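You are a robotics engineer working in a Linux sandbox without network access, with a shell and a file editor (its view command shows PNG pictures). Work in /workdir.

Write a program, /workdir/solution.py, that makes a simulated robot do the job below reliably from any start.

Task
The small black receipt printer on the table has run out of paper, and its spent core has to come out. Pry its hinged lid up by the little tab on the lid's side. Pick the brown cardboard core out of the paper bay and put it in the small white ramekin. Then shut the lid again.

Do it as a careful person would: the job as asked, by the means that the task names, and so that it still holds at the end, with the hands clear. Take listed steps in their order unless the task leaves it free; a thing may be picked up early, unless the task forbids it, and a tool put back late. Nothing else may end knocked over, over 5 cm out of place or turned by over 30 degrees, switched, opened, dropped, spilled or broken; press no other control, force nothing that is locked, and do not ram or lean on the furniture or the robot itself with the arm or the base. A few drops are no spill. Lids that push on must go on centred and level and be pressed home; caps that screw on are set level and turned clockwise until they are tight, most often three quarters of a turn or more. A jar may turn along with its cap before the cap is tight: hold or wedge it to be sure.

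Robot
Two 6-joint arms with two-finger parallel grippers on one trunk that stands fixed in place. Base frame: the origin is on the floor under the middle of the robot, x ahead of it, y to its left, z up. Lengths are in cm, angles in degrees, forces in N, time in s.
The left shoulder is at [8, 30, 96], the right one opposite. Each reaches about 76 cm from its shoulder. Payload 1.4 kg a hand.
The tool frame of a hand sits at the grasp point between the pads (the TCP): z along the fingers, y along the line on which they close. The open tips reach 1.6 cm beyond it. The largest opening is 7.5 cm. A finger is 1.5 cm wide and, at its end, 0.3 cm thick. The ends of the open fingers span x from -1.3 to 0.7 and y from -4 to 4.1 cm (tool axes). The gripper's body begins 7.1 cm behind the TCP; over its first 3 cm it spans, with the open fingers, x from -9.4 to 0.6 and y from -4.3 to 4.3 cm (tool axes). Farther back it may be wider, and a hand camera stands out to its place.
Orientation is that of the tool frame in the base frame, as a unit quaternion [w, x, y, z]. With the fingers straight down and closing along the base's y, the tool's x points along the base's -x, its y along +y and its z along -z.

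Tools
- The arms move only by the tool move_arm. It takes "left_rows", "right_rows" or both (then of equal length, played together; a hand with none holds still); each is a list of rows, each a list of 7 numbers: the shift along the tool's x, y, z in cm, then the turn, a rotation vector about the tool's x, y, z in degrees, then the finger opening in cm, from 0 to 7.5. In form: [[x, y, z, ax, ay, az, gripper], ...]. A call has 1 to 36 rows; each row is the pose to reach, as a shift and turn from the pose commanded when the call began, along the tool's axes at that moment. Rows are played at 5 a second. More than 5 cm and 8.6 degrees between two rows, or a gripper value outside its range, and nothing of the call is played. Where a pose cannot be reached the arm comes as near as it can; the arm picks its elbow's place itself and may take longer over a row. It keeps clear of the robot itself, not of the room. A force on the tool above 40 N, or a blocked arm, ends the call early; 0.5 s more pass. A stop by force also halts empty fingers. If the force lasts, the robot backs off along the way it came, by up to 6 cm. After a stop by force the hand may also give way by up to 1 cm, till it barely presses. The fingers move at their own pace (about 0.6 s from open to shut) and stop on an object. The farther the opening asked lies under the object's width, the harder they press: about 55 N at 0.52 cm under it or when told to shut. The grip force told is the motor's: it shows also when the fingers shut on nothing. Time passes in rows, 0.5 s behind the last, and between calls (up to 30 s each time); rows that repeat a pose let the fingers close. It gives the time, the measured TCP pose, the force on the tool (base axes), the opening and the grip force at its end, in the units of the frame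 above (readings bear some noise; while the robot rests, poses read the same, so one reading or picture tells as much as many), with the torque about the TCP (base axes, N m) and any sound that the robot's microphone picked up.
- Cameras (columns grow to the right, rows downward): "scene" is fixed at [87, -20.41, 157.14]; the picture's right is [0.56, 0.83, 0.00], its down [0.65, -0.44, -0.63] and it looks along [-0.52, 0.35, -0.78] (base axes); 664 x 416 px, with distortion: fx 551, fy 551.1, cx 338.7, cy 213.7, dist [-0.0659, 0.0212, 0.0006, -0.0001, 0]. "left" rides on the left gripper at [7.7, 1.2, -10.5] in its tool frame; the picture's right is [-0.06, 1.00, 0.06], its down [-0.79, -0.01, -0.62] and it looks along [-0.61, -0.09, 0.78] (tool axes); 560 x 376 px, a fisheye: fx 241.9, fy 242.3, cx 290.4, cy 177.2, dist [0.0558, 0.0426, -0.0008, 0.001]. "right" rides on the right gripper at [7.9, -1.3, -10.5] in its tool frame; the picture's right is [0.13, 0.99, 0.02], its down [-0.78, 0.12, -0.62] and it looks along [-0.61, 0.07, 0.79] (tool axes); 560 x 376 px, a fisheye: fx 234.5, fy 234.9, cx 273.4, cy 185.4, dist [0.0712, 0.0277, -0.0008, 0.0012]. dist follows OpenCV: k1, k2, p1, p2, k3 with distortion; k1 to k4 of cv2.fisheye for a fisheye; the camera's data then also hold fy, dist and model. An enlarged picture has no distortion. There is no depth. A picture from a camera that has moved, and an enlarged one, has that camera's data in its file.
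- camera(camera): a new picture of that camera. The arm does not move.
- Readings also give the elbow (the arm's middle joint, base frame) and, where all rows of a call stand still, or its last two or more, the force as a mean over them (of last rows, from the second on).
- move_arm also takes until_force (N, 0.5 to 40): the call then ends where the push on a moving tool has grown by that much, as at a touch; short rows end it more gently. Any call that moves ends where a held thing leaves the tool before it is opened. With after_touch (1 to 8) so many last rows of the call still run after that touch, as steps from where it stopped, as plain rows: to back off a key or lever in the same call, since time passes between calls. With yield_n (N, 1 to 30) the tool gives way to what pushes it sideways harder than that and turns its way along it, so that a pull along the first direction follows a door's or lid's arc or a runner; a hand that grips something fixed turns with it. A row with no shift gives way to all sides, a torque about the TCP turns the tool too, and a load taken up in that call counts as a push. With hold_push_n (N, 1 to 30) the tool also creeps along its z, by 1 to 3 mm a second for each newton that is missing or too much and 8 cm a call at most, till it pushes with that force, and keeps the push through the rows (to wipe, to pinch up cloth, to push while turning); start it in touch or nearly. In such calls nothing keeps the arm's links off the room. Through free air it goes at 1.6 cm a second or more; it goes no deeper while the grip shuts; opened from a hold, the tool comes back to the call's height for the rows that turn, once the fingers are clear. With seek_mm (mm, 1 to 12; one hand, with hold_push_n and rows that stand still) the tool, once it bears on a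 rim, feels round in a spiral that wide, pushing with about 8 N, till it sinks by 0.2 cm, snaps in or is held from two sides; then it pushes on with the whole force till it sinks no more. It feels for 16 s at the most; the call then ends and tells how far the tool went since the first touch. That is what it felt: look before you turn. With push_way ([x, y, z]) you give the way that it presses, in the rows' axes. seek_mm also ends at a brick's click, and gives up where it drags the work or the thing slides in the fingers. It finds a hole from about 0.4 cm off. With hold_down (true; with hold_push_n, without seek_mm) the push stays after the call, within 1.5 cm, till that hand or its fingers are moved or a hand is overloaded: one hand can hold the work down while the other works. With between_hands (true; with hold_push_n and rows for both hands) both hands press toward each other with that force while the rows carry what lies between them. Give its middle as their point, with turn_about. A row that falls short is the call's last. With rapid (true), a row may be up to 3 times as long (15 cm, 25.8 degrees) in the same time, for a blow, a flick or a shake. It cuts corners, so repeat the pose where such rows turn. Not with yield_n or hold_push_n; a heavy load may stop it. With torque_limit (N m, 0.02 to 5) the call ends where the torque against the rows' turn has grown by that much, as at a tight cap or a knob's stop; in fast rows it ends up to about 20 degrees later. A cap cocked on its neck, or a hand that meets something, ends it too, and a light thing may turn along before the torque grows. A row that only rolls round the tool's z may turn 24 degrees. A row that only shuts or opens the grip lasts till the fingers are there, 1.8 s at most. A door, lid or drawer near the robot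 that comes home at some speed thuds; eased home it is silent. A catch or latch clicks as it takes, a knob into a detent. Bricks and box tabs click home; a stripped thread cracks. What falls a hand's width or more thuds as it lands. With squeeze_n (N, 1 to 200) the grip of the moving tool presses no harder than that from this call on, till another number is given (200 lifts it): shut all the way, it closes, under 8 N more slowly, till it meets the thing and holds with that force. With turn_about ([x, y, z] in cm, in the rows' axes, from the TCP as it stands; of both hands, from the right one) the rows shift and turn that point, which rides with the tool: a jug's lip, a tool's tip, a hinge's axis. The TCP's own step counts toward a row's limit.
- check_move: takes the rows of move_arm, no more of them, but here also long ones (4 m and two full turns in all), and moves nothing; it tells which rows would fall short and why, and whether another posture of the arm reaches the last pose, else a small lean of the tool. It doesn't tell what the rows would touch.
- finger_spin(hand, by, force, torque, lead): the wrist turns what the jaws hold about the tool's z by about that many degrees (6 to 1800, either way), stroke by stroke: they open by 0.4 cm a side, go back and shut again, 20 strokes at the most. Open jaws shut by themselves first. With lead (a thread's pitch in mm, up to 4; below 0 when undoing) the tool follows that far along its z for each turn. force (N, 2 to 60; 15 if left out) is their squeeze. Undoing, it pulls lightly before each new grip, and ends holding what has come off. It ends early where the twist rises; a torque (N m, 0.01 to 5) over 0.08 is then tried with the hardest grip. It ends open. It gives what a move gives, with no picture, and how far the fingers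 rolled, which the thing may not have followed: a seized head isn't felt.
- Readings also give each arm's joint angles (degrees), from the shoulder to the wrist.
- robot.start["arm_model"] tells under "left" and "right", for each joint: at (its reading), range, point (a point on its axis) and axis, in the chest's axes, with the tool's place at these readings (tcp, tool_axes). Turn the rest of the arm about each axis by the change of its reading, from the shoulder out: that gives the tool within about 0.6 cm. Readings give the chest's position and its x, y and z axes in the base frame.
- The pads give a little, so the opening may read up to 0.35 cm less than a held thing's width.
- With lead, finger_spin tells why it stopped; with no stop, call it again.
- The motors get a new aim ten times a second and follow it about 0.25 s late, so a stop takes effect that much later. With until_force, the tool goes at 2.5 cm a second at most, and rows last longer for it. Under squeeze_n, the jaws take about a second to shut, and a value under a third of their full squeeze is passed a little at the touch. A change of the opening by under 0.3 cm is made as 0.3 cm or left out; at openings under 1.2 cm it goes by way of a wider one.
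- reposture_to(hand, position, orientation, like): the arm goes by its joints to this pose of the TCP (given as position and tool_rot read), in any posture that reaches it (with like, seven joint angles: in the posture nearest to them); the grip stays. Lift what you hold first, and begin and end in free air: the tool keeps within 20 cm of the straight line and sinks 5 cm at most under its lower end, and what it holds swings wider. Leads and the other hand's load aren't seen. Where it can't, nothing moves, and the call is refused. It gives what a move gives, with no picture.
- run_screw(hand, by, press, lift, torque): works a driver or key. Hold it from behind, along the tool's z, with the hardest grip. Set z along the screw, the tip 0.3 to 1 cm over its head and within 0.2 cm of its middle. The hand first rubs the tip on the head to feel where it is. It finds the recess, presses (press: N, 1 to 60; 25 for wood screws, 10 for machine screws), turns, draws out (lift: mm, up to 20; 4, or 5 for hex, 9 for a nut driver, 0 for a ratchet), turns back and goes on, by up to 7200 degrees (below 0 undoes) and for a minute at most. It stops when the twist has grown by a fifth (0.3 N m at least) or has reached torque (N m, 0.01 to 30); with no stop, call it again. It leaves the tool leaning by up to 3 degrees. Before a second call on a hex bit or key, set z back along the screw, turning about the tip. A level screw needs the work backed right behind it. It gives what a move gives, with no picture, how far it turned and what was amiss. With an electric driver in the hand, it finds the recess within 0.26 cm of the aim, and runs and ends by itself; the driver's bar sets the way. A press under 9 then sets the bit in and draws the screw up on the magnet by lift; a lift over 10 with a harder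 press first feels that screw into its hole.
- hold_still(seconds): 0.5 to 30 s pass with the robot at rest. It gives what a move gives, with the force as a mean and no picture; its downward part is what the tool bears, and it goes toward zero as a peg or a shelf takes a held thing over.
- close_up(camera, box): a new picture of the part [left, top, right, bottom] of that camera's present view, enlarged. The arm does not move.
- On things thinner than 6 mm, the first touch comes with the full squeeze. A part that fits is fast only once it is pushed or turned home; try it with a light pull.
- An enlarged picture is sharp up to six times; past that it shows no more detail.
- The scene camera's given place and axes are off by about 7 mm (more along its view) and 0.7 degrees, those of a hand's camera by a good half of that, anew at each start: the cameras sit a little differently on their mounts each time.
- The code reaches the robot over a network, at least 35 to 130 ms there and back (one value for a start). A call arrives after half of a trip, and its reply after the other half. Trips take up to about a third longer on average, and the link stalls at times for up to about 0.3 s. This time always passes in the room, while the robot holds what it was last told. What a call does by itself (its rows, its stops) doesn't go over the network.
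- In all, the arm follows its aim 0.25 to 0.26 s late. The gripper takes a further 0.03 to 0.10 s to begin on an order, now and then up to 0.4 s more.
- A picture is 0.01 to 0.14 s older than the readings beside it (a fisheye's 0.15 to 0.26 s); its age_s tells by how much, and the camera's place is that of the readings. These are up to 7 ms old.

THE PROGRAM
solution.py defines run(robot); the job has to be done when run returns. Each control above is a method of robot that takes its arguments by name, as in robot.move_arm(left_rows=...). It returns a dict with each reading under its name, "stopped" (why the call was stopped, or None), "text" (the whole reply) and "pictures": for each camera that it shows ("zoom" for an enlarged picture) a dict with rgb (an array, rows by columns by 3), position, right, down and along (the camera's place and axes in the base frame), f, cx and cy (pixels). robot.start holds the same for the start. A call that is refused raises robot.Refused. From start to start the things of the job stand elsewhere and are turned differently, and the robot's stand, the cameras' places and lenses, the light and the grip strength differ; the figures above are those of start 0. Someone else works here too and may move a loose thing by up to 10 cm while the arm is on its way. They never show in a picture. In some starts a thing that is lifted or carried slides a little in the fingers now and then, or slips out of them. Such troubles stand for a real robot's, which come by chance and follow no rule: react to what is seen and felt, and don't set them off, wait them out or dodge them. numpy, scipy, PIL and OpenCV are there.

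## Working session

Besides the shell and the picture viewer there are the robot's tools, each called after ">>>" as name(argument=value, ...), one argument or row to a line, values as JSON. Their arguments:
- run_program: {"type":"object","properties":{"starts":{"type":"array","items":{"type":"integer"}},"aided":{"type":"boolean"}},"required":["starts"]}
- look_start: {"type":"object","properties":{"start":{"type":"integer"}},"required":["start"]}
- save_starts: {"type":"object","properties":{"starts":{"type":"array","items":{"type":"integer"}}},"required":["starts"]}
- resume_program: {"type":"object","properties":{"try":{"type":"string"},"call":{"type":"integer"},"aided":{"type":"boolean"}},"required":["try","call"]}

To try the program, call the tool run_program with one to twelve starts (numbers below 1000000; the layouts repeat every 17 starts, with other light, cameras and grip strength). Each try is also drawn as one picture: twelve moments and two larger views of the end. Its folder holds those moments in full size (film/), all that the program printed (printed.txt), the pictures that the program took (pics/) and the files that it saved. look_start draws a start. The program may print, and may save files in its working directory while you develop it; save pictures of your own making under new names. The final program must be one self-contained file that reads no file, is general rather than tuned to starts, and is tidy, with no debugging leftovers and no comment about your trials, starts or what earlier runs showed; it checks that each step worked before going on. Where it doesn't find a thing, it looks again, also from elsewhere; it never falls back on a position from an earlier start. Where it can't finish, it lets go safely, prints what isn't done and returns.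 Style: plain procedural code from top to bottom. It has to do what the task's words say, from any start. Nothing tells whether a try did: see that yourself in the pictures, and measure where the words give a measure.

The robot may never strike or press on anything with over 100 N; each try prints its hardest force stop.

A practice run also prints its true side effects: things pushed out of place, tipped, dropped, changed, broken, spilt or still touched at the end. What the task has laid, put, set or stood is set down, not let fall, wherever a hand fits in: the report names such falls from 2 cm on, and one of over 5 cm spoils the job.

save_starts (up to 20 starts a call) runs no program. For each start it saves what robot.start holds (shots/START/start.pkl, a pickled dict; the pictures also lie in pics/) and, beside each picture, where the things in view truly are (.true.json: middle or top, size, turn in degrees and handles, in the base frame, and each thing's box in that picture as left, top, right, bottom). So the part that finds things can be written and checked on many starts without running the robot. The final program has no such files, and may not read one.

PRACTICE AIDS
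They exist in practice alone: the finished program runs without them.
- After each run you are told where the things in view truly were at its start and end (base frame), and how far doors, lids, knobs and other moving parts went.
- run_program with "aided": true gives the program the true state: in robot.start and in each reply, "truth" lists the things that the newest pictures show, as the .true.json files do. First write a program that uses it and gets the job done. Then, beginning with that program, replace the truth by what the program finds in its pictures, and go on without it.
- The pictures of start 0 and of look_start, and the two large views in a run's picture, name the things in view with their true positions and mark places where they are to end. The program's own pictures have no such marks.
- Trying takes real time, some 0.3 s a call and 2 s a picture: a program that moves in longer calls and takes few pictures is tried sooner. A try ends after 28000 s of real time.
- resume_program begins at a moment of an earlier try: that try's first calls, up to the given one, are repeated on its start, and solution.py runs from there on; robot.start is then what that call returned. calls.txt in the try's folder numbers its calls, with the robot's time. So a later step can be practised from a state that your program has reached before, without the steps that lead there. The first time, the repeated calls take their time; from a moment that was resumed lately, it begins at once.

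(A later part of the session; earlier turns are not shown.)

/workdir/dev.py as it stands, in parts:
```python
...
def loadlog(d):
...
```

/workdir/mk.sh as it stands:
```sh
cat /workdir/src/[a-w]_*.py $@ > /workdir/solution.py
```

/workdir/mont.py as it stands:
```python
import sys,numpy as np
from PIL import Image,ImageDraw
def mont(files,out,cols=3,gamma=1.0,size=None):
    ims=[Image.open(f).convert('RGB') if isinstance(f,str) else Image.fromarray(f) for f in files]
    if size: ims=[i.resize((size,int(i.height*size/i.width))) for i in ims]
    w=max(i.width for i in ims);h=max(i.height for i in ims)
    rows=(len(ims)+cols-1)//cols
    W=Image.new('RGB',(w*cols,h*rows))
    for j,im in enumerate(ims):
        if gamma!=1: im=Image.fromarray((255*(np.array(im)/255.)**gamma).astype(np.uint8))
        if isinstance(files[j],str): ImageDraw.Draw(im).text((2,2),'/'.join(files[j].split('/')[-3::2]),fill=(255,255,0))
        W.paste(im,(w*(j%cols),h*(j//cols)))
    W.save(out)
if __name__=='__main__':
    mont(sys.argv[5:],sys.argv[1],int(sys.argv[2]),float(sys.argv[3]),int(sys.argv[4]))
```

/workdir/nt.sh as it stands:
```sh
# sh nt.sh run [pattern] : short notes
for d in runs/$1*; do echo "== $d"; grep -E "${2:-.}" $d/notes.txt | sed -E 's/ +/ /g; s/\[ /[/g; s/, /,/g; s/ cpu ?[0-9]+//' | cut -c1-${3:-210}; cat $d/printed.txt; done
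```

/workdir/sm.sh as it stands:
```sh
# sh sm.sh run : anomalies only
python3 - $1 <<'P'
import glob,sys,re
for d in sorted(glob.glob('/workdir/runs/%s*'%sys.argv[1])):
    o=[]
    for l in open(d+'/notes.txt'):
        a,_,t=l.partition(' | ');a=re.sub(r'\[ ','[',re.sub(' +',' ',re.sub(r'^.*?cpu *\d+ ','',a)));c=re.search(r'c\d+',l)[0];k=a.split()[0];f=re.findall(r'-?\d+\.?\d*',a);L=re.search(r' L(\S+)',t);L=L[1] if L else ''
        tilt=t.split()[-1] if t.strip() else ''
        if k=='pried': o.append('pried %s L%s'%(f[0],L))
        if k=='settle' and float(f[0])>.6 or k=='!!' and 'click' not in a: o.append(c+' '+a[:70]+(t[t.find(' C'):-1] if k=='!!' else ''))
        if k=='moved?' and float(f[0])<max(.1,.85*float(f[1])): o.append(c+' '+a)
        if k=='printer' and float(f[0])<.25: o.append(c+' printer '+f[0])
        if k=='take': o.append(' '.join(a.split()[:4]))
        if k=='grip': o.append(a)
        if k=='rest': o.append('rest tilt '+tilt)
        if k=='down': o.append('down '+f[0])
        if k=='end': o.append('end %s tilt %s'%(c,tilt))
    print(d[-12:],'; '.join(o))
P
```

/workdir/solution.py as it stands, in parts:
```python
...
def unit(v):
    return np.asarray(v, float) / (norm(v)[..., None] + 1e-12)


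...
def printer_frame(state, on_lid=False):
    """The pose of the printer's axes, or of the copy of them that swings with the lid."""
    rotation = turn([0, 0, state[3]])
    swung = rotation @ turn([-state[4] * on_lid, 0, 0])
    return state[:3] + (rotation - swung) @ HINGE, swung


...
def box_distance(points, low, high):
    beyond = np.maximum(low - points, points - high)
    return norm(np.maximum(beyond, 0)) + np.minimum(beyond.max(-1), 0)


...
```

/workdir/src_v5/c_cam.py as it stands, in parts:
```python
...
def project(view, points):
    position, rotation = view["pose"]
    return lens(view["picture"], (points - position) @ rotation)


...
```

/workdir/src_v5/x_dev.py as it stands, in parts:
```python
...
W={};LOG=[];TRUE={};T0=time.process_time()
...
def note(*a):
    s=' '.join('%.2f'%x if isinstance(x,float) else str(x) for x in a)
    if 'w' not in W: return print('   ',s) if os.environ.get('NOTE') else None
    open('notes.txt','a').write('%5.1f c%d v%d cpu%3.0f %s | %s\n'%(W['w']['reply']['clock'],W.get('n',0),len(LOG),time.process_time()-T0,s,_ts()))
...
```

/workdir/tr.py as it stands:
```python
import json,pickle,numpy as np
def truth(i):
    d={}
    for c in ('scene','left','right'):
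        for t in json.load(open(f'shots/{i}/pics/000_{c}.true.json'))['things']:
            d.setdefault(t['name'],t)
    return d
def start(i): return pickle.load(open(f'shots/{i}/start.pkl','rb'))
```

```bash
cd /workdir && cat > src/x_fault.py <<'E'


# ---- development only: my own drops and wrong beliefs, to try the recoveries
G={}
_run2=_run
class Dropper:
    def __init__(s,r): s.r=r
    def __getattr__(s,k): return getattr(s.r,k)
    def move_arm(s,**k):
        w=W['w'];arm=[a for a in w['arms'] if a['hand']+'_rows' in k][0];key=arm['hand']+'_rows';rows=k[key]
        if arm['load'] and G['drop']>=0:
            if G['drop']<len(rows):
                n=G['drop'];G['drop']=-1
                rows=rows[:n]+[r[:6]+[3.6] for r in (rows+rows[-1:]*3)[n:n+3]];rows+=[rows[-1]]*2+[rows[-1][:6]+[0]]*5
                r=dict(s.r.move_arm(**{key:rows}));r['stopped']='MY DROP';return r
            G['drop']-=len(rows)
        return s.r.move_arm(**k)
def _shove(thing,lo,hi,yaw=0):
    g=G['g'];w=W['w']
    for _ in range(200):
        d=g.uniform(lo,hi)*unit(np.append(g.normal(size=2),0));o,ax=printer_frame(w['printer']['state'])
        r=w['ramekin']['state'][:3]+(d if thing=='ramekin' else -d)
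        if box_distance((r-o)@ax,[-6.2,-9,-1],[6.2,9,9])>6 and (w[thing]['state'][:3]+d)[0]<(64 if thing=='ramekin' else 61): break
    w[thing]['state'][:3]+=d
    if thing=='printer': w[thing]['state'][3]+=g.uniform(-yaw,yaw)
    note('!! SHOVE',thing,d)
def _wrap(name,thing,lo,hi,yaw=0):
    f=globals()[name]
    def g(*a):
        if G['shove']==name: G['shove']=None;_shove(thing,lo,hi,yaw)
        return f(*a)
    globals()[name]=g
_wrap('set_core_down','ramekin',3,10);_wrap('pry_lid','printer',2,6,10);_wrap('swing_lid','printer',2,6,10);_wrap('shut_lid','printer',2,6,10)
def _run(robot):
    g=G['g']=np.random.default_rng(int(robot.start['pictures']['scene']['rgb'].sum()))
    G['drop']=int(g.integers(2,22));G['shove']=['set_core_down','set_core_down','set_core_down','pry_lid','swing_lid','shut_lid'][g.integers(6)]
    print(G['drop'],G['shove'])
    _run2(Dropper(robot))
E
sh mk.sh src/x_dev.py src/x_fault.py && python3 -c "import ast;ast.parse(open('solution.py').read())"
```

```text
(no output)
```

>>> run_program(
  starts=[400,401,402,403,404,405,406,407,409,411],
  aided=true,
)

```text
start 400: the program ran to its end; ended at 374 s after 167 calls; force stops 0; side effects: none; picture: runs/025_start400/film.png
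truly, at the start (base frame, cm): receipt printer lid middle [60.9, -11.9, 85.0], turned to -0.0 degrees (shut 0.0, open 95.0); spent roll core middle [60.7, -12.0, 78.9], turned 176.0 degrees; ramekin middle [65.1, 9.5, 76.1], turned -1.0 degrees; napkin middle [41.1, 23.0, 74.1], its own corners [[47.6, 32.4, 74.1], [36.8, 33.3, 74.1], [35.0, 13.6, 74.1], [45.8, 12.8, 74.1]], 100% lying open; receipt printer feed button middle [48.5, -11.2, 81.0], slid to -0.0 (shut 0.0, open 0.2); receipt printer middle [57.7, -11.8, 79.9], turned -94.0 degrees; receipt printer cord middle [65.7, -21.3, 75.8]; receipt printer plug middle [67.8, -27.3, 76.2], turned 174.0 degrees; fork middle [69.8, -26.5, 74.3], turned -3.0 degrees; napkin middle [71.1, -26.2, 74.1], its own corners [[64.6, -35.7, 74.1], [75.4, -36.6, 74.1], [77.2, -16.9, 74.1], [66.4, -16.0, 74.0]], 100% lying open
truly, at the end (base frame, cm): receipt printer lid middle [60.9, -11.9, 85.0], turned to -0.0 degrees (shut 0.0, open 95.0); spent roll core middle [64.4, 8.8, 77.7], turned -158.0 degrees; ramekin middle [65.2, 9.5, 76.1], turned -1.0 degrees; napkin middle [41.1, 23.0, 74.1], its own corners [[47.6, 32.4, 74.1], [36.8, 33.3, 74.1], [35.0, 13.6, 74.1], [45.8, 12.8, 74.1]], 100% lying open; receipt printer feed button middle [48.5, -11.2, 81.0], slid to -0.0 (shut 0.0, open 0.2); receipt printer middle [57.7, -11.8, 79.9], turned -93.0 degrees; receipt printer plug middle [67.8, -27.3, 76.2], turned 174.0 degrees; receipt printer cord middle [65.8, -21.2, 75.8]
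truly, parts that move: receipt printer lid turns from 0 (shut) to 95 (open) degrees: -0 at the start, -0 to 95 on the way, -0 at the end; receipt printer feed button slides from 0 (shut) to 2 (open) mm: -0 at the start, -0 to -0 on the way, -0 at the end
13 pry_lid
Done: the core is in the ramekin and the lid is shut.

start 401: the program ran to its end; ended at 307 s after 148 calls; force stops 0; side effects: none; picture: runs/025_start401/film.png
truly, at the start (base frame, cm): receipt printer lid middle [60.5, -5.5, 85.7], turned to -0.0 degrees (shut 0.0, open 95.0); ramekin middle [64.1, 11.7, 76.8], turned 56.0 degrees; napkin middle [41.8, 29.9, 74.7], its own corners [[48.6, 39.2, 74.7], [37.8, 40.4, 74.7], [35.4, 20.8, 74.7], [46.2, 19.6, 74.7]], 100% lying open; receipt printer feed button middle [48.2, -4.5, 81.6], slid to -0.0 (shut 0.0, open 0.2); receipt printer middle [57.4, -5.3, 80.6], turned -95.0 degrees; receipt printer plug middle [67.0, -21.1, 76.9], turned 173.0 degrees; receipt printer cord middle [65.1, -15.0, 76.4]; fork middle [69.1, -20.4, 75.0], turned -5.0 degrees; napkin middle [70.3, -20.1, 74.7], its own corners [[63.5, -29.4, 74.7], [74.3, -30.6, 74.7], [76.7, -11.0, 74.7], [65.9, -9.8, 74.7]], 100% lying open
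truly, at the end (base frame, cm): receipt printer lid middle [60.5, -5.5, 85.7], turned to -0.0 degrees (shut 0.0, open 95.0); spent roll core middle [63.5, 12.2, 78.9], turned 158.0 degrees; ramekin middle [64.1, 11.7, 76.8], turned 55.0 degrees; napkin middle [41.8, 29.9, 74.7], its own corners [[48.6, 39.2, 74.7], [37.8, 40.4, 74.7], [35.4, 20.8, 74.7], [46.2, 19.6, 74.7]], 100% lying open; receipt printer feed button middle [48.2, -4.5, 81.6], slid to -0.0 (shut 0.0, open 0.2); receipt printer middle [57.4, -5.3, 80.6], turned -95.0 degrees; receipt printer plug middle [67.0, -21.1, 76.9], turned 173.0 degrees
truly, parts that move: receipt printer lid turns from 0 (shut) to 95 (open) degrees: -0 at the start, -0 to 94.4 on the way, -0 at the end; receipt printer feed button slides from 0 (shut) to 2 (open) mm: -0 at the start, -0 to -0 on the way, -0 at the end
5 set_core_down
Done: the core is in the ramekin and the lid is shut.

start 402: the program ran to its end; ended at 362 s after 161 calls; force stops 0; side effects: none; picture: runs/025_start402/film.png
truly, at the start (base frame, cm): receipt printer lid middle [64.1, 1.3, 86.5], turned to -0.0 degrees (shut 0.0, open 95.0); ramekin middle [48.2, 8.0, 77.5], turned -53.0 degrees; napkin middle [25.5, 11.9, 75.6], its own corners [[23.3, 23.2, 75.6], [15.1, 16.2, 75.6], [27.7, 1.0, 75.6], [36.0, 8.1, 75.6]], 100% lying open; receipt printer feed button middle [54.9, -7.0, 82.5], slid to -0.0 (shut 0.0, open 0.2); napkin middle [66.7, 43.8, 75.6], its own corners [[64.5, 55.1, 75.6], [56.3, 48.1, 75.6], [68.9, 32.9, 75.6], [77.2, 40.0, 75.6]], 100% lying open; receipt printer middle [61.8, -0.8, 81.4], turned -49.0 degrees; fork middle [67.7, 45.2, 75.8], turned -136.0 degrees; table lantern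 middle [77.5, 19.9, 82.2], turned -138.0 degrees
truly, at the end (base frame, cm): receipt printer lid middle [65.0, -0.1, 86.5], turned to -0.0 degrees (shut 0.0, open 95.0); spent roll core middle [48.3, 7.7, 79.6], turned -117.0 degrees; ramekin middle [48.2, 8.0, 77.5], turned -53.0 degrees; napkin middle [25.5, 11.9, 75.6], its own corners [[23.3, 23.2, 75.6], [15.1, 16.2, 75.6], [27.7, 1.0, 75.6], [36.0, 8.1, 75.6]], 100% lying open; receipt printer feed button middle [55.0, -7.4, 82.5], slid to -0.0 (shut 0.0, open 0.2); receipt printer middle [62.5, -2.0, 81.4], turned -54.0 degrees
truly, parts that move: receipt printer lid turns from 0 (shut) to 95 (open) degrees: -0 at the start, -0 to 91.7 on the way, -0 at the end; receipt printer feed button slides from 0 (shut) to 2 (open) mm: -0 at the start, -0 to -0 on the way, -0 at the end
18 set_core_down
Done: the core is in the ramekin and the lid is shut.

start 403: the program ran to its end; ended at 414 s after 200 calls; force stops 0; side effects: none; picture: runs/025_start403/film.png
truly, at the start (base frame, cm): receipt printer lid middle [59.9, -11.9, 87.0], turned to -0.0 degrees (shut 0.0, open 95.0); spent roll core middle [59.8, -11.9, 80.8], turned 175.0 degrees; ramekin middle [56.7, 4.9, 78.0], turned -65.0 degrees; napkin middle [40.8, 23.4, 76.0], its own corners [[47.5, 32.7, 76.0], [36.7, 33.8, 76.0], [34.5, 14.2, 76.0], [45.3, 13.1, 76.0]], 100% lying open; receipt printer feed button middle [47.6, -10.9, 83.0], slid to -0.0 (shut 0.0, open 0.2); receipt printer middle [56.8, -11.7, 81.9], turned -95.0 degrees; receipt printer cord middle [64.6, -21.3, 77.7]; receipt printer plug middle [66.6, -27.4, 78.2], turned 173.0 degrees; fork middle [68.6, -26.6, 76.3], turned -5.0 degrees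; napkin middle [69.9, -26.4, 76.0], its own corners [[63.2, -35.7, 76.0], [74.0, -36.8, 76.0], [76.1, -17.2, 76.0], [65.4, -16.1, 76.0]], 100% lying open
truly, at the end (base frame, cm): receipt printer lid middle [59.9, -11.8, 87.0], turned to -0.0 degrees (shut 0.0, open 95.0); spent roll core middle [56.6, 4.6, 80.3], turned -144.0 degrees; ramekin middle [56.7, 4.9, 78.0], turned -65.0 degrees; napkin middle [40.8, 23.4, 76.0], its own corners [[47.5, 32.7, 76.0], [36.7, 33.8, 76.0], [34.5, 14.2, 76.0], [45.3, 13.1, 76.0]], 100% lying open; receipt printer feed button middle [47.5, -10.9, 83.0], slid to -0.0 (shut 0.0, open 0.2); receipt printer middle [56.8, -11.7, 81.9], turned -95.0 degrees; receipt printer plug middle [66.6, -27.4, 78.2], turned 173.0 degrees; receipt printer cord middle [64.6, -21.3, 77.7]
truly, parts that move: receipt printer lid turns from 0 (shut) to 95 (open) degrees: -0 at the start, -0 to 93.8 on the way, -0 at the end; receipt printer feed button slides from 0 (shut) to 2 (open) mm: -0 at the start, -0 to -0 on the way, -0 at the end
3 shut_lid
Done: the core is in the ramekin and the lid is shut.

start 404: the program ran to its end; ended at 317 s after 140 calls; force stops 0; side effects: none; picture: runs/025_start404/film.png
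truly, at the start (base frame, cm): receipt printer lid middle [59.0, -8.6, 86.8], turned to -0.0 degrees (shut 0.0, open 95.0); spent roll core middle [58.8, -8.6, 80.9], turned 174.0 degrees; ramekin middle [45.9, 11.1, 78.0], turned -135.0 degrees; napkin middle [40.7, 27.1, 75.8], its own corners [[47.5, 36.3, 75.8], [36.8, 37.6, 75.8], [34.2, 18.0, 75.8], [44.9, 16.7, 75.8]], 100% lying open; receipt printer feed button middle [46.6, -7.4, 82.7], slid to -0.0 (shut 0.0, open 0.2); receipt printer middle [55.8, -8.3, 81.7], turned -96.0 degrees; receipt printer plug middle [65.3, -24.3, 78.0], turned 172.0 degrees; receipt printer cord middle [63.5, -18.1, 77.5]; fork middle [67.4, -23.5, 76.0], turned -6.0 degrees; napkin middle [68.6, -23.3, 75.8], its own corners [[61.7, -32.5, 75.8], [72.5, -33.8, 75.8], [75.1, -14.2, 75.8], [64.3, -12.9, 75.8]], 100% lying open
truly, at the end (base frame, cm): receipt printer lid middle [66.2, -9.2, 92.0], turned to 94.8 degrees (shut 0.0, open 95.0); spent roll core middle [54.5, -11.5, 81.1], turned 175.0 degrees; ramekin middle [45.9, 11.1, 78.0], turned -135.0 degrees; napkin middle [40.7, 27.1, 75.8], its own corners [[47.5, 36.3, 75.8], [36.8, 37.6, 75.8], [34.2, 18.0, 75.8], [44.9, 16.7, 75.8]], 100% lying open; receipt printer feed button middle [46.6, -7.4, 82.7], slid to -0.0 (shut 0.0, open 0.2); receipt printer middle [55.8, -8.3, 81.7], turned -95.0 degrees; receipt printer plug middle [65.3, -24.3, 78.0], turned 171.0 degrees; receipt printer cord middle [63.6, -18.1, 77.5]
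truly, parts that move: receipt printer lid turns from 0 (shut) to 95 (open) degrees: -0 at the start, -0 to 94.8 on the way, 94.8 at the end; receipt printer feed button slides from 0 (shut) to 2 (open) mm: -0 at the start, -0 to -0 on the way, -0 at the end
12 pry_lid
Stopped: the core is not to be seen. Not done: put the core in the ramekin, shut the lid.

start 405: the program ran to its end; ended at 277 s after 120 calls; force stops 0; side effects: none; picture: runs/025_start405/film.png
truly, at the start (base frame, cm): receipt printer lid middle [60.1, -5.7, 86.2], turned to -0.0 degrees (shut 0.0, open 95.0); spent roll core middle [60.0, -5.7, 80.2], turned -179.0 degrees; ramekin middle [51.4, 10.2, 77.3], turned 145.0 degrees; napkin middle [37.5, 27.4, 75.3], its own corners [[43.1, 37.4, 75.3], [32.3, 37.3, 75.3], [32.2, 17.6, 75.3], [43.0, 17.6, 75.3]], 100% lying open; receipt printer feed button middle [47.7, -6.0, 82.2], slid to -0.0 (shut 0.0, open 0.2); receipt printer middle [57.0, -5.8, 81.1], turned -89.0 degrees; receipt printer plug middle [68.4, -20.5, 77.4], turned 179.0 degrees; fork middle [70.3, -19.5, 75.5], turned 1.0 degrees; napkin middle [71.5, -19.1, 75.3], its own corners [[65.9, -29.1, 75.3], [76.7, -29.0, 75.3], [76.8, -9.3, 75.3], [66.0, -9.3, 75.2]], 100% lying open
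truly, at the end (base frame, cm): receipt printer lid middle [67.4, -5.5, 91.4], turned to 95.0 degrees (shut 0.0, open 95.0); spent roll core middle [56.9, 3.5, 76.4], turned 67.0 degrees; ramekin middle [51.4, 10.2, 77.3], turned 145.0 degrees; napkin middle [37.5, 27.4, 75.3], its own corners [[43.1, 37.4, 75.3], [32.3, 37.3, 75.3], [32.2, 17.6, 75.3], [43.0, 17.6, 75.3]], 100% lying open; receipt printer feed button middle [47.6, -6.1, 82.2], slid to -0.0 (shut 0.0, open 0.2); receipt printer middle [56.9, -5.9, 81.1], turned -88.0 degrees
truly, parts that move: receipt printer lid turns from 0 (shut) to 95 (open) degrees: -0 at the start, -0 to 95 on the way, 95 at the end; receipt printer feed button slides from 0 (shut) to 2 (open) mm: -0 at the start, -0 to -0 on the way, -0 at the end
16 set_core_down
Stopped: the core is not to be seen. Not done: put the core in the ramekin, shut the lid.

start 406: the program ran to its end; ended at 328 s after 149 calls; force stops 0; side effects: none; picture: runs/025_start406/film.png
truly, at the start (base frame, cm): receipt printer lid middle [57.6, -15.1, 85.5], turned to -0.0 degrees (shut 0.0, open 95.0); spent roll core middle [57.4, -15.1, 79.2], turned 174.0 degrees; ramekin middle [62.5, -1.0, 76.6], turned -103.0 degrees; napkin middle [39.0, 20.5, 74.6], its own corners [[45.8, 29.7, 74.6], [35.0, 30.9, 74.6], [32.5, 11.4, 74.6], [43.3, 10.1, 74.6]], 100% lying open; receipt printer feed button middle [45.2, -13.9, 81.5], slid to -0.0 (shut 0.0, open 0.2); receipt printer middle [54.4, -14.8, 80.4], turned -96.0 degrees; receipt printer cord middle [62.1, -24.6, 76.3]; receipt printer plug middle [64.0, -30.7, 76.7], turned 172.0 degrees; fork middle [66.0, -30.0, 74.8], turned -5.0 degrees; napkin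 middle [67.3, -29.7, 74.6], its own corners [[60.5, -39.0, 74.6], [71.2, -40.2, 74.6], [73.7, -20.6, 74.6], [62.9, -19.4, 74.5]], 100% lying open; table lantern middle [80.3, -12.2, 81.2], turned 175.0 degrees
truly, at the end (base frame, cm): receipt printer lid middle [57.5, -15.1, 85.5], turned to -0.0 degrees (shut 0.0, open 95.0); spent roll core middle [62.8, -0.7, 78.6], turned -115.0 degrees; ramekin middle [62.5, -1.0, 76.6], turned -103.0 degrees; receipt printer feed button middle [45.2, -14.0, 81.5], slid to -0.0 (shut 0.0, open 0.2); napkin middle [39.0, 20.5, 74.6], its own corners [[45.8, 29.7, 74.6], [35.0, 30.9, 74.6], [32.5, 11.4, 74.6], [43.3, 10.1, 74.6]], 100% lying open; receipt printer middle [54.4, -14.9, 80.4], turned -96.0 degrees; receipt printer plug middle [64.0, -30.7, 76.7], turned 173.0 degrees; receipt printer cord middle [62.1, -24.6, 76.3]; fork middle [66.0, -30.0, 74.8], turned -5.0 degrees; napkin middle [67.3, -29.7, 74.6], its own corners [[60.5, -39.0, 74.6], [71.2, -40.2, 74.6], [73.7, -20.6, 74.6], [62.9, -19.4, 74.5]], 100% lying open
truly, parts that move: receipt printer lid turns from 0 (shut) to 95 (open) degrees: -0 at the start, -0 to 94.4 on the way, -0 at the end; receipt printer feed button slides from 0 (shut) to 2 (open) mm: -0 at the start, -0 to -0 on the way, -0 at the end
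17 set_core_down
Done: the core is in the ramekin and the lid is shut.

start 407: the program ran to its end; ended at 397 s after 175 calls; force stops 0; side effects: none; picture: runs/025_start407/film.png
truly, at the start (base frame, cm): receipt printer lid middle [57.5, -9.1, 85.1], turned to -0.0 degrees (shut 0.0, open 95.0); spent roll core middle [57.4, -9.1, 78.7], turned -179.0 degrees; ramekin middle [49.6, 5.6, 76.0], turned 60.0 degrees; napkin middle [35.2, 24.2, 74.1], its own corners [[41.0, 34.2, 74.1], [30.2, 34.2, 74.1], [29.8, 14.5, 74.1], [40.7, 14.4, 74.1]], 100% lying open; receipt printer feed button middle [45.1, -9.3, 81.0], slid to -0.0 (shut 0.0, open 0.2); receipt printer middle [54.4, -9.2, 80.0], turned -89.0 degrees; receipt printer plug middle [65.6, -23.9, 76.3], turned 179.0 degrees; receipt printer cord middle [63.1, -18.0, 75.8]; fork middle [67.6, -23.0, 74.3], turned 1.0 degrees; napkin middle [68.8, -22.6, 74.1], its own corners [[63.0, -32.5, 74.1], [73.8, -32.6, 74.1], [74.2, -12.8, 74.1], [63.4, -12.8, 74.1]], 100% lying open
truly, at the end (base frame, cm): receipt printer lid middle [57.5, -9.1, 85.1], turned to -0.0 degrees (shut 0.0, open 95.0); spent roll core middle [56.0, 6.4, 78.1], turned -33.0 degrees; ramekin middle [55.7, 6.2, 76.0], turned 59.0 degrees; napkin middle [35.2, 24.2, 74.1], its own corners [[41.0, 34.2, 74.1], [30.2, 34.2, 74.1], [29.8, 14.5, 74.1], [40.7, 14.4, 74.1]], 100% lying open; receipt printer feed button middle [45.1, -9.3, 81.0], slid to -0.0 (shut 0.0, open 0.2); receipt printer middle [54.4, -9.2, 80.0], turned -89.0 degrees; receipt printer plug middle [65.6, -23.9, 76.3], turned 179.0 degrees; receipt printer cord middle [63.1, -18.0, 75.8]
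truly, parts that move: receipt printer lid turns from 0 (shut) to 95 (open) degrees: -0 at the start, -0 to 93.5 on the way, -0 at the end; receipt printer feed button slides from 0 (shut) to 2 (open) mm: -0 at the start, -0 to -0 on the way, -0 at the end
17 set_core_down
Done: the core is in the ramekin and the lid is shut.

start 409: the program ran to its end; ended at 344 s after 155 calls; force stops 0; side effects: none; picture: runs/025_start409/film.png
truly, at the start (base frame, cm): receipt printer lid middle [57.3, -12.1, 85.3], turned to -0.0 degrees (shut 0.0, open 95.0); spent roll core middle [57.1, -12.1, 79.0], turned 177.0 degrees; ramekin middle [63.1, 1.8, 76.5], turned 20.0 degrees; napkin middle [37.2, 22.6, 74.3], its own corners [[43.6, 32.2, 74.3], [32.8, 32.9, 74.3], [31.2, 13.3, 74.3], [42.0, 12.5, 74.3]], 100% lying open; receipt printer feed button middle [44.9, -11.5, 81.3], slid to -0.0 (shut 0.0, open 0.2); receipt printer middle [54.1, -12.0, 80.2], turned -93.0 degrees; receipt printer cord middle [62.2, -21.4, 76.0]; receipt printer plug middle [64.3, -27.4, 76.5], turned 175.0 degrees; fork middle [66.4, -26.6, 74.6], turned -3.0 degrees; napkin middle [67.6, -26.3, 74.3], its own corners [[61.2, -35.8, 74.3], [72.0, -36.6, 74.3], [73.6, -16.9, 74.3], [62.8, -16.1, 74.3]], 100% lying open
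truly, at the end (base frame, cm): receipt printer lid middle [57.2, -12.2, 85.3], turned to -0.0 degrees (shut 0.0, open 95.0); spent roll core middle [61.2, 2.1, 78.4], turned -168.0 degrees; ramekin middle [63.1, 1.8, 76.5], turned 20.0 degrees; napkin middle [37.2, 22.6, 74.3], its own corners [[43.6, 32.2, 74.3], [32.8, 32.9, 74.3], [31.2, 13.3, 74.3], [42.0, 12.5, 74.3]], 100% lying open; receipt printer feed button middle [44.8, -11.5, 81.3], slid to -0.0 (shut 0.0, open 0.2); receipt printer middle [54.0, -12.1, 80.2], turned -94.0 degrees; receipt printer plug middle [64.3, -27.4, 76.5], turned 176.0 degrees; receipt printer cord middle [62.1, -21.4, 76.0]; fork middle [66.4, -26.6, 74.6], turned -3.0 degrees
truly, parts that move: receipt printer lid turns from 0 (shut) to 95 (open) degrees: -0 at the start, -0 to 95 on the way, -0 at the end; receipt printer feed button slides from 0 (shut) to 2 (open) mm: -0 at the start, -0 to -0 on the way, -0 at the end
7 set_core_down
Done: the core is in the ramekin and the lid is shut.

start 411: the program ran to its end; ended at 243 s after 122 calls; force stops 0; side effects: none; picture: runs/025_start411/film.png
truly, at the start (base frame, cm): receipt printer lid middle [59.0, -14.0, 85.1], turned to -0.0 degrees (shut 0.0, open 95.0); ramekin middle [60.3, 8.8, 76.3], turned -178.0 degrees; receipt printer plug middle [54.9, -30.4, 76.3], turned 136.0 degrees; receipt printer cord middle [57.0, -24.3, 75.8]; fork middle [57.0, -31.0, 74.4], turned -42.0 degrees; napkin middle [58.1, -31.5, 74.1], its own corners [[47.1, -34.9, 74.1], [55.1, -42.3, 74.1], [68.7, -28.0, 74.1], [60.8, -20.6, 74.1]], 100% lying open; receipt printer middle [56.6, -11.9, 80.0], turned -132.0 degrees; receipt printer feed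 button middle [49.7, -5.7, 81.1], slid to -0.0 (shut 0.0, open 0.2); napkin middle [65.1, 25.6, 74.1], its own corners [[76.1, 29.1, 74.1], [68.2, 36.4, 74.1], [54.5, 22.1, 74.1], [62.5, 14.8, 74.1]], 100% lying open; table lantern middle [79.0, -25.2, 80.8], turned 138.0 degrees
truly, at the end (base frame, cm): receipt printer lid middle [64.2, -18.6, 90.3], turned to 91.4 degrees (shut 0.0, open 95.0); spent roll core middle [54.2, -14.8, 79.3], turned 134.0 degrees; ramekin middle [60.3, 8.8, 76.3], turned -178.0 degrees; receipt printer plug middle [54.9, -30.4, 76.3], turned 136.0 degrees; receipt printer cord middle [57.0, -24.4, 75.8]; fork middle [57.0, -31.0, 74.4], turned -42.0 degrees; napkin middle [58.1, -31.5, 74.1], its own corners [[47.1, -34.9, 74.1], [55.1, -42.3, 74.1], [68.7, -28.0, 74.1], [60.8, -20.6, 74.1]], 100% lying open; receipt printer feed button middle [49.7, -5.8, 81.1], slid to -0.0 (shut 0.0, open 0.2); receipt printer middle [56.6, -11.9, 80.0], turned -132.0 degrees; napkin middle [65.1, 25.6, 74.1], its own corners [[76.1, 29.1, 74.1], [68.2, 36.4, 74.1], [54.5, 22.1, 74.1], [62.5, 14.8, 74.1]], 100% lying open
truly, parts that move: receipt printer lid turns from 0 (shut) to 95 (open) degrees: -0 at the start, -0 to 91.4 on the way, 91.4 at the end; receipt printer feed button slides from 0 (shut) to 2 (open) mm: -0 at the start, -0 to -0 on the way, -0 at the end
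11 pry_lid
Stopped: no hand has room to take the core. Not done: put the core in the ramekin, shut the lid.
```

```bash
cd /workdir && sh sm.sh 025
```

```text
025_start400 c34 !! SHOVE printer [-3.8 2.56 0. ] C[60.7, -12.0, 78.9] 0; c38 moved? 0.06 0.25 [3.5 -1.5 0. ]; pried 16 L51.0; take right 40 1.80; grip 2.14 6.90; c108 !! MY DROP ['heard: thud'] C[57.7, -11.7, 78.9] 0; take right 20 1.80; grip 2.13 6.80; rest tilt 42; c144 printer 0.18; down 4; down 18.00; end c167 tilt 53
025_start401 pried 14 L26.5; take left 45 1.20; grip 2.09 9.10; c87 !! MY DROP [] C[59.3, -4.7, 79.5] 0; take left 40 1.80; c104 settle left 0.65 [0.43 -0.28 0.4 ]; grip 2.07 11.00; c106 !! SHOVE ramekin [-4.37 3.4 0. ] C[55.1, -2.0, 91.0] 2; c110 moved? -0.07 0.16 [4. -3.5 0. ]; rest tilt 1; c133 printer 0.21; down 4; down 16.00; end c148 tilt 0
025_start402 pried 14 L55.3; take right 45 1.80; c83 settle right 1.92 [-0.35 -0.13 -1.88]; take right 45 1.20; grip 2.20 7.60; c100 !! SHOVE ramekin [1.34 6.37 0. ] C[61.1, -2.2, 92.4] 1; c101 !! MY DROP ['heard: thud'] C[53.8, 6.1, 79.2] 0; take right 35 2.80; grip 2.18 11.90; rest tilt 1; down 4; down 16.00; end c161 tilt 0
025_start403 pried 8 L25.3; pried 6 L28.0; pried 6 L28.7; take right 35 2.80; grip 2.11 10.90; c137 !! MY DROP [] C[58.7, -12.2, 80.8] 0; take right 35 2.30; grip 2.15 7.00; rest tilt 1; c176 !! SHOVE printer [-1.99 1.64 0. ] C[56.6, 4.6, 80.3] 0; c178 moved? 0.34 0.44 [2.5 -1.5 0. ]; down 4; down 8.00; end c200 tilt 0
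025_start404 c34 !! SHOVE printer [-2.43 0.23 0. ] C[58.8, -8.6, 80.9] 0; c38 moved? 0.15 0.29 [2.5 0. 0. ]; pried 18 L54.8; take right 35 2.80; grip 2.06 8.10; c105 !! MY DROP ['heard: thud'] C[54.5, -11.5, 81.1] 19; end c140 tilt 19
025_start405 pried 18 L56.2; take right 35 2.80; grip 2.29 9.90; c88 !! SHOVE ramekin [-4.72 4.1 0. ] C[56.2, -7.7, 92.7] 1; c89 !! MY DROP ['heard: thud'] C[56.9, 3.5, 76.4] 90; end c120 tilt 90
025_start406 pried 14 L52.8; take right 40 1.80; grip 2.12 7.60; c88 !! SHOVE ramekin [-0.94 3.03 0. ] C[53.5, -16.4, 92.3] 0; c89 !! MY DROP ['heard: thud'] C[57.4, -6.9, 78.1] 0; take left 49 2.80; grip 2.09 7.80; rest tilt 1; c134 printer 0.23; down 4; down 16.00; end c149 tilt 0
025_start407 pried 12 L30.5; take right 28 2.80; grip 1.98 6.60; c86 !! SHOVE ramekin [-6.7 1.82 0. ] C[53.5, -10.4, 91.7] 1; c87 !! MY DROP ['heard: thud'] C[44.4, 3.5, 75.0] 90; take right 60 1.80; grip 2.00 10.00; c117 !! stopped in row 8 (right hand): the held thing left the tool; the co C[42.7, 1.2, 75.1] 90; take right 60 3.62; grip 1.98 6.50; rest tilt 2; down 4; down 14.00; end c175 tilt 0
025_start409 pried 18 L55.0; take right 40 2.30; grip 2.26 10.50; c88 !! MY DROP [] C[55.1, -13.0, 79.0] 0; take right 28 2.80; grip 2.25 7.60; c107 !! SHOVE ramekin [-2.92 6.98 0. ] C[50.4, -14.6, 91.5] 1; c113 moved? -0.07 0.16 [2.5 -7. 0. ]; rest tilt 20; down 4; down 20.00; end c155 tilt 38
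025_start411 c34 !! SHOVE printer [0.18 2.64 0. ] CNone None; c39 moved? 0.07 0.14 [1. -3. 0.]; pried 22 L46.9; take right 45 2.80; grip 2.07 7.00; c113 !! MY DROP ['heard: thud'] C[54.2, -14.8, 79.3] 0; end c122 tilt 0
```

```bash
cd /workdir && sh nt.sh 025_start403 'pried|printer|settle|moved' 170 | head -22;  sh nt.sh 025_start402 'take|settle r' 150 | sed -n 3,7p; sh nt.sh 025_start405 ' core ' 250 | sed -E 's/P\[.*R\[/R[/';  sh nt.sh 025_start404 ' core ' 250 | sed -E 's/P\[.*R\[/R[/'; sh nt.sh 025_start407 ' core |take|ramekin|moved|grip|!!|offset' 250 | sed -E 's/P\[.*R\[/R[/' | tail -n +11
```

```text
== runs/025_start403
 41.6 c34 v16 printer 0.33 [56.86 -11.68 75.82 -94.09 0.1 ] | P[56.8,-11.7,81.9] -95.0 L-0.0 R[56.7,4.9,78.0] C[59.8,-11.9,80.8] 0
 61.1 c38 v18 moved? 0.26 0.23 [-0.5 0. 0. ] | P[56.8,-11.7,81.9] -95.0 L-0.0 R[56.7,4.9,78.0] C[59.8,-11.9,80.8] 0
 64.8 c41 v18 settle left 0.17 [0.1 0.06 -0.12] | P[56.8,-11.7,81.9] -95.0 L-0.0 R[56.7,4.9,78.0] C[59.8,-11.9,80.8] 0
 66.4 c42 v18 settle right 0.12 [-0.01 -0.08 -0.09] | P[56.8,-11.7,81.9] -95.0 L-0.0 R[56.7,4.9,78.0] C[59.8,-11.9,80.8] 0
 75.3 c49 v18 pried 8 26 4.44 1.16 | P[56.8,-11.7,81.9] -95.0 L25.3 R[56.7,4.9,78.0] C[59.8,-11.9,80.8] 0
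103.0 c61 v20 printer 0.29 [56.86 -11.63 75.98 -94.81 0.43] | P[56.8,-11.7,81.9] -95.0 L27.5 R[56.7,4.9,78.0] C[59.8,-11.9,80.8] 0
113.0 c65 v22 moved? 0.25 0.21 [-0.5 0. 0. ] | P[56.8,-11.7,81.9] -95.0 L27.5 R[56.7,4.9,78.0] C[59.8,-11.9,80.8] 0
115.8 c67 v22 settle left 0.10 [0.05 -0. 0.09] | P[56.8,-11.7,81.9] -95.0 L27.5 R[56.7,4.9,78.0] C[59.8,-11.9,80.8] 0
117.6 c68 v22 settle right 0.23 [-0.02 -0.23 0. ] | P[56.8,-11.7,81.9] -95.0 L27.5 R[56.7,4.9,78.0] C[59.8,-11.9,80.8] 0
125.0 c74 v22 pried 6 26 3.71 0.60 | P[56.8,-11.7,81.9] -95.0 L28.0 R[56.7,4.9,78.0] C[59.8,-11.9,80.8] 0
152.7 c86 v24 printer 0.30 [57.12 -11.65 75.98 -94.33 0.62] | P[56.8,-11.7,81.9] -95.0 L28.0 R[56.7,4.9,78.0] C[59.8,-11.9,80.8] 0
162.7 c90 v26 moved? 0.23 0.20 [0. 0. 0.] | P[56.8,-11.7,81.9] -95.0 L28.0 R[56.7,4.9,78.0] C[59.8,-11.9,80.8] 0
164.7 c91 v26 settle left 0.12 [-0. 0.05 0.1 ] | P[56.8,-11.7,81.9] -95.0 L28.0 R[56.7,4.9,78.0] C[59.8,-11.9,80.8] 0
166.3 c92 v26 settle right 0.06 [0.03 0.03 0.04] | P[56.8,-11.7,81.9] -95.0 L28.0 R[56.7,4.9,78.0] C[59.8,-11.9,80.8] 0
173.5 c98 v26 pried 6 26 4.21 0.98 | P[56.8,-11.7,81.9] -95.0 L28.7 R[56.7,4.9,78.0] C[59.8,-11.9,80.8] 0
201.1 c110 v28 printer 0.42 [56.92 -11.76 75.98 -94.5 28.37] | P[56.8,-11.7,81.9] -95.0 L28.6 R[56.7,4.9,78.0] C[59.8,-11.9,80.8] 0
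208.0 c112 v29 moved? 0.41 0.43 [-1. -1. 0.] | P[56.8,-11.7,81.9] -95.0 L28.6 R[56.7,4.9,78.0] C[59.8,-11.9,80.8] 0
209.6 c113 v29 settle left 0.17 [0.02 0.05 0.16] | P[56.8,-11.7,81.9] -95.0 L28.6 R[56.7,4.9,78.0] C[59.8,-11.9,80.8] 0
234.2 c122 v31 printer 0.51 [56.97 -11.71 75.97 -94.23 92.92] | P[56.8,-11.7,81.9] -95.0 L93.7 R[56.7,4.9,78.0] C[59.8,-11.9,80.8] 0
253.7 c128 v33 printer 0.45 [56.92 -11.7 75.96 -94.46 91.69] | P[56.8,-11.7,81.9] -95.0 L93.7 R[56.7,4.9,78.0] C[59.8,-11.9,80.8] 0
260.7 c130 v33 settle right 0.24 [-0.12 0.21 0.03] | P[56.8,-11.7,81.9] -95.0 L93.7 R[56.7,4.9,78.0] C[59.8,-11.9,80.8] 0
151.9 c79 v25 take right 45 1.80 [24.86 64.93 49.08 22.33 80.17 -9.61] [4.1 5.14 5.61] | P[62.5,-2.0,81.4] -54.0 L91.7 R[48.2,8.0,77.5] C[65.0,-0.2,80
162.4 c83 v25 settle right 1.92 [-0.35 -0.13 -1.88] | P[62.5,-2.0,81.4] -54.0 L91.7 R[48.2,8.0,77.5] C[65.0,-0.2,80.2] 0
185.9 c92 v27 take right 45 1.20 [25.24 66.07 46.28 23.92 82.57 -7.98] [4.38 5.62 6.02] | P[62.5,-2.0,81.4] -54.0 L91.7 R[48.2,8.0,77.5] C[65.0,-0.2,8
198.2 c94 v27 settle right 0.20 [-0.14 -0.14 0.05] | P[62.5,-2.0,81.4] -54.0 L91.7 R[48.2,8.0,77.5] C[65.0,-0.2,80.2] 0
202.5 c98 v28 settle right 0.22 [0.12 -0.09 0.16] | P[62.5,-2.0,81.4] -54.0 L91.7 R[48.2,8.0,77.5] C[65.0,-0.2,80.2] 0
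== runs/025_start405
151.3 c80 v25 core [0.55 0.08] [60.21 -5.74 76.31 -0.12 0.03 7.84 1.15] | R[51.4,10.2,77.3] C[59.9,-5.8,80.1] 0
196.0 c98 v28 core [0.01 -0.02] [54.99 -10.03 76.3 0. 0. 7.84 1.15] | R[51.4,10.2,77.3] C[56.9,3.5,76.4] 90
220.4 c108 v30 core [0.1 0.06 0.06 0.15 0.07 0.08 0.24 0.05 0.08] [60.94 2.23 76.48 -7.26 3. 0.8 0.79] | R[51.4,10.2,77.3] C[56.9,3.5,76.4] 90
246.2 c114 v32 core [0.06 0.01 0.06 0.12 0.06 0.07 0.23 0.06 0.1 ] [61.01 2.25 76.45 -7.26 2.88 0.54 0.72] | R[51.4,10.2,77.3] C[56.9,3.5,76.4] 90
277.2 c120 v34 core [0.05 0.02 0.04 0.1 0.07 0.05 0.2 0.06 0.11] [60.95 2.25 76.46 -7.26 2.98 0.71 0.75] | R[51.4,10.2,77.3] C[56.9,3.5,76.4] 90
16 set_core_down
Stopped: the core is not to be seen. Not done: put the core in the ramekin, shut the lid.
== runs/025_start404
182.5 c96 v29 core [0.54 0.05] [59.09 -8.64 76.68 -0.07 0.03 8.24 1.05] | R[45.9,11.1,78.0] C[58.8,-8.6,81.0] 0
230.1 c116 v32 core [0.22 0.06] [54.66 -12.89 76.66 -0. -0.02 8.15 1.06] | R[45.9,11.1,78.0] C[54.5,-11.5,81.1] 19
253.6 c126 v34 core [0.12 0.1 0.06 0.09 0.04 0.14 0.03 0.21 0.19] [40.45 -35.8 76.69 -8.16 0.63 -0.42 0.91] | R[45.9,11.1,78.0] C[54.5,-11.5,81.1] 19
284.5 c134 v36 core [0.13 0.06 0.05 0.17 0.05 0.13 0.09 0.22 0.11] [40.39 -35.8 76.67 -8.14 0.41 -0.61 0.91] | R[45.9,11.1,78.0] C[54.5,-11.5,81.1] 19
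317.0 c140 v38 core [0.12 0.06 0.01 0.16 0.04 0.1 0.07 0.2 0.18] [40.36 -35.92 76.66 -8.09 0.39 -0.67 0.99] | R[45.9,11.1,78.0] C[54.5,-11.5,81.1] 19
12 pry_lid
Stopped: the core is not to be seen. Not done: put the core in the ramekin, shut the lid.
160.3 c85 v26 grip 1.98 6.60 | R[49.6,5.6,76.0] C[57.3,-9.1,78.7] 1
163.1 c86 v26 !! SHOVE ramekin [-6.7 1.82 0. ] | R[49.6,5.6,76.0] C[53.5,-10.4,91.7] 1
169.0 c87 v26 !! MY DROP ['heard: thud'] | R[49.6,5.6,76.0] C[44.4,3.5,75.0] 90
189.6 c96 v28 ramekin [0.5 -0.01] [49.88 5.64 74.02 -0. -0. 3.89 4.15] | R[49.6,5.6,76.0] C[44.4,3.5,75.0] 90
189.6 c96 v28 core [0.08 -0.02] [52.47 -5.75 75.02 0. -0. 7.73 1.03] | R[49.6,5.6,76.0] C[44.4,3.5,75.0] 90
213.0 c106 v30 ramekin [0.51 0.57] [49.86 5.66 74.02 -0. -0. 3.9 4.14] | R[49.6,5.6,76.0] C[44.4,3.5,75.0] 90
213.0 c106 v30 core [0.02 0.12 0.03 0.15 0.1 0.47 0.07 0.1 0.13] [47.23 1.03 75.03 -5.19 4.97 -0.11 0.94] | R[49.6,5.6,76.0] C[44.4,3.5,75.0] 90
213.0 c106 v30 take right 60 1.80 [57.15 62.37 73.19 40.23 119.78 -100.33] [0.68 0.66 0.65] | R[49.6,5.6,76.0] C[44.4,3.5,75.0] 90
237.6 c110 v31 offset 0.37 [0.04 -0.09 -0.01] | R[49.6,5.6,76.0] C[44.4,3.5,75.0] 90
246.3 c116 v31 grip 2.00 10.00 | R[55.7,6.2,76.0] C[45.0,3.8,75.1] 90
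248.9 c117 v31 !! stopped in row 8 (right hand): the held thing left the tool; the commanded pose is now the measured one [] | R[55.7,6.2,76.0] C[42.7,1.2,75.1] 90
271.6 c127 v33 ramekin [0.21 0.06] [55.57 6.27 74.01 -0. -0. 3.9 4.14] | R[55.7,6.2,76.0] C[42.7,1.2,75.1] 90
271.6 c127 v33 core [0. 0.01] [55.42 5.33 74.51 -0. -0. 7.19 0.95] | R[55.7,6.2,76.0] C[42.7,1.2,75.1] 90
290.3 c133 v35 ramekin [0.38 0.44] [56.02 6.37 74.02 -0.01 -0. 3.93 4.15] | R[55.7,6.2,76.0] C[42.7,1.2,75.1] 90
290.3 c133 v35 core [0.11 0.06 0.07 0.14 0.05 0.51 0.11 0.06 0.08] [46.16 -0.17 74.96 -6.58 3.02 -0.15 0.95] | R[55.7,6.2,76.0] C[42.7,1.2,75.1] 90
290.3 c133 v35 take right 60 3.62 [55.42 56.53 85.85 32.56 120.07 -101.32] [0.66 0.64 0.62] | R[55.7,6.2,76.0] C[42.7,1.2,75.1] 90
313.6 c137 v36 offset 0.43 [0.15 -0.12 -0.03] | R[55.7,6.2,76.0] C[42.7,1.2,75.1] 90
320.2 c140 v36 grip 1.98 6.50 | R[55.7,6.2,76.0] C[42.8,1.4,75.1] 90
334.6 c147 v38 moved? 0.28 0.08 [-0.5 0. 0. ] | R[55.7,6.2,76.0] C[55.4,6.1,83.7] 3
362.9 c160 v40 ramekin [0.48 0.54] [55.93 6.27 74.02 -0.01 -0. 3.94 4.15] | R[55.7,6.2,76.0] C[56.0,6.4,78.1] 0
362.9 c160 v40 core [0. 0.4] [56.15 6.51 74.52 -0.01 -0.02 7.31 1.05] | R[55.7,6.2,76.0] C[56.0,6.4,78.1] 0
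368.3 c162 v41 moved? 0.45 0.42 [-0.5 0.5 0. ] | R[55.7,6.2,76.0] C[56.0,6.4,78.1] 0
377.9 c166 v41 !! None ['heard: click'] | R[55.7,6.2,76.0] C[56.0,6.4,78.1] 0
396.7 c175 v43 ramekin [0.09 0.15] [55.93 6.27 74.02 -0.01 -0. 3.94 4.15] | R[55.7,6.2,76.0] C[56.0,6.4,78.1] 0
17 set_core_down
Done: the core is in the ramekin and the lid is shut.
```

```bash
cd /workdir && export OMP_NUM_THREADS=1 OPENBLAS_NUM_THREADS=1 && cat > t43.py <<'E'
from dev import *
ims=[]
for d,idx in (('025_start405',range(26,34)),('025_start404',range(30,38))):
    w,V=loadlog(d)
    for i in idx:
        v=V[i];u=project(v,np.array(v['true']['spent roll core']['centre']))
        im=cv2.getRectSubPix((v['picture']['rgb']*(.6+.4*v['clear'][...,None])).astype(np.uint8),(150,110),tuple(map(float,u)));ims.append(cv2.resize(im,None,fx=2,fy=2,interpolation=cv2.INTER_CUBIC))
w,V=loadlog('025_start403')
for i in (18,19,26,27):
    v=V[i];u=project(v,np.array(v['true']['receipt printer']['centre'])+[0,0,3]);ims.append(cv2.getRectSubPix((v['picture']['rgb']*(.6+.4*v['clear'][...,None])).astype(np.uint8),(300,220),tuple(map(float,u))))
mont(ims,'v/m.png',4,.7)
E
python3 t43.py
```

```text
(no output)
```

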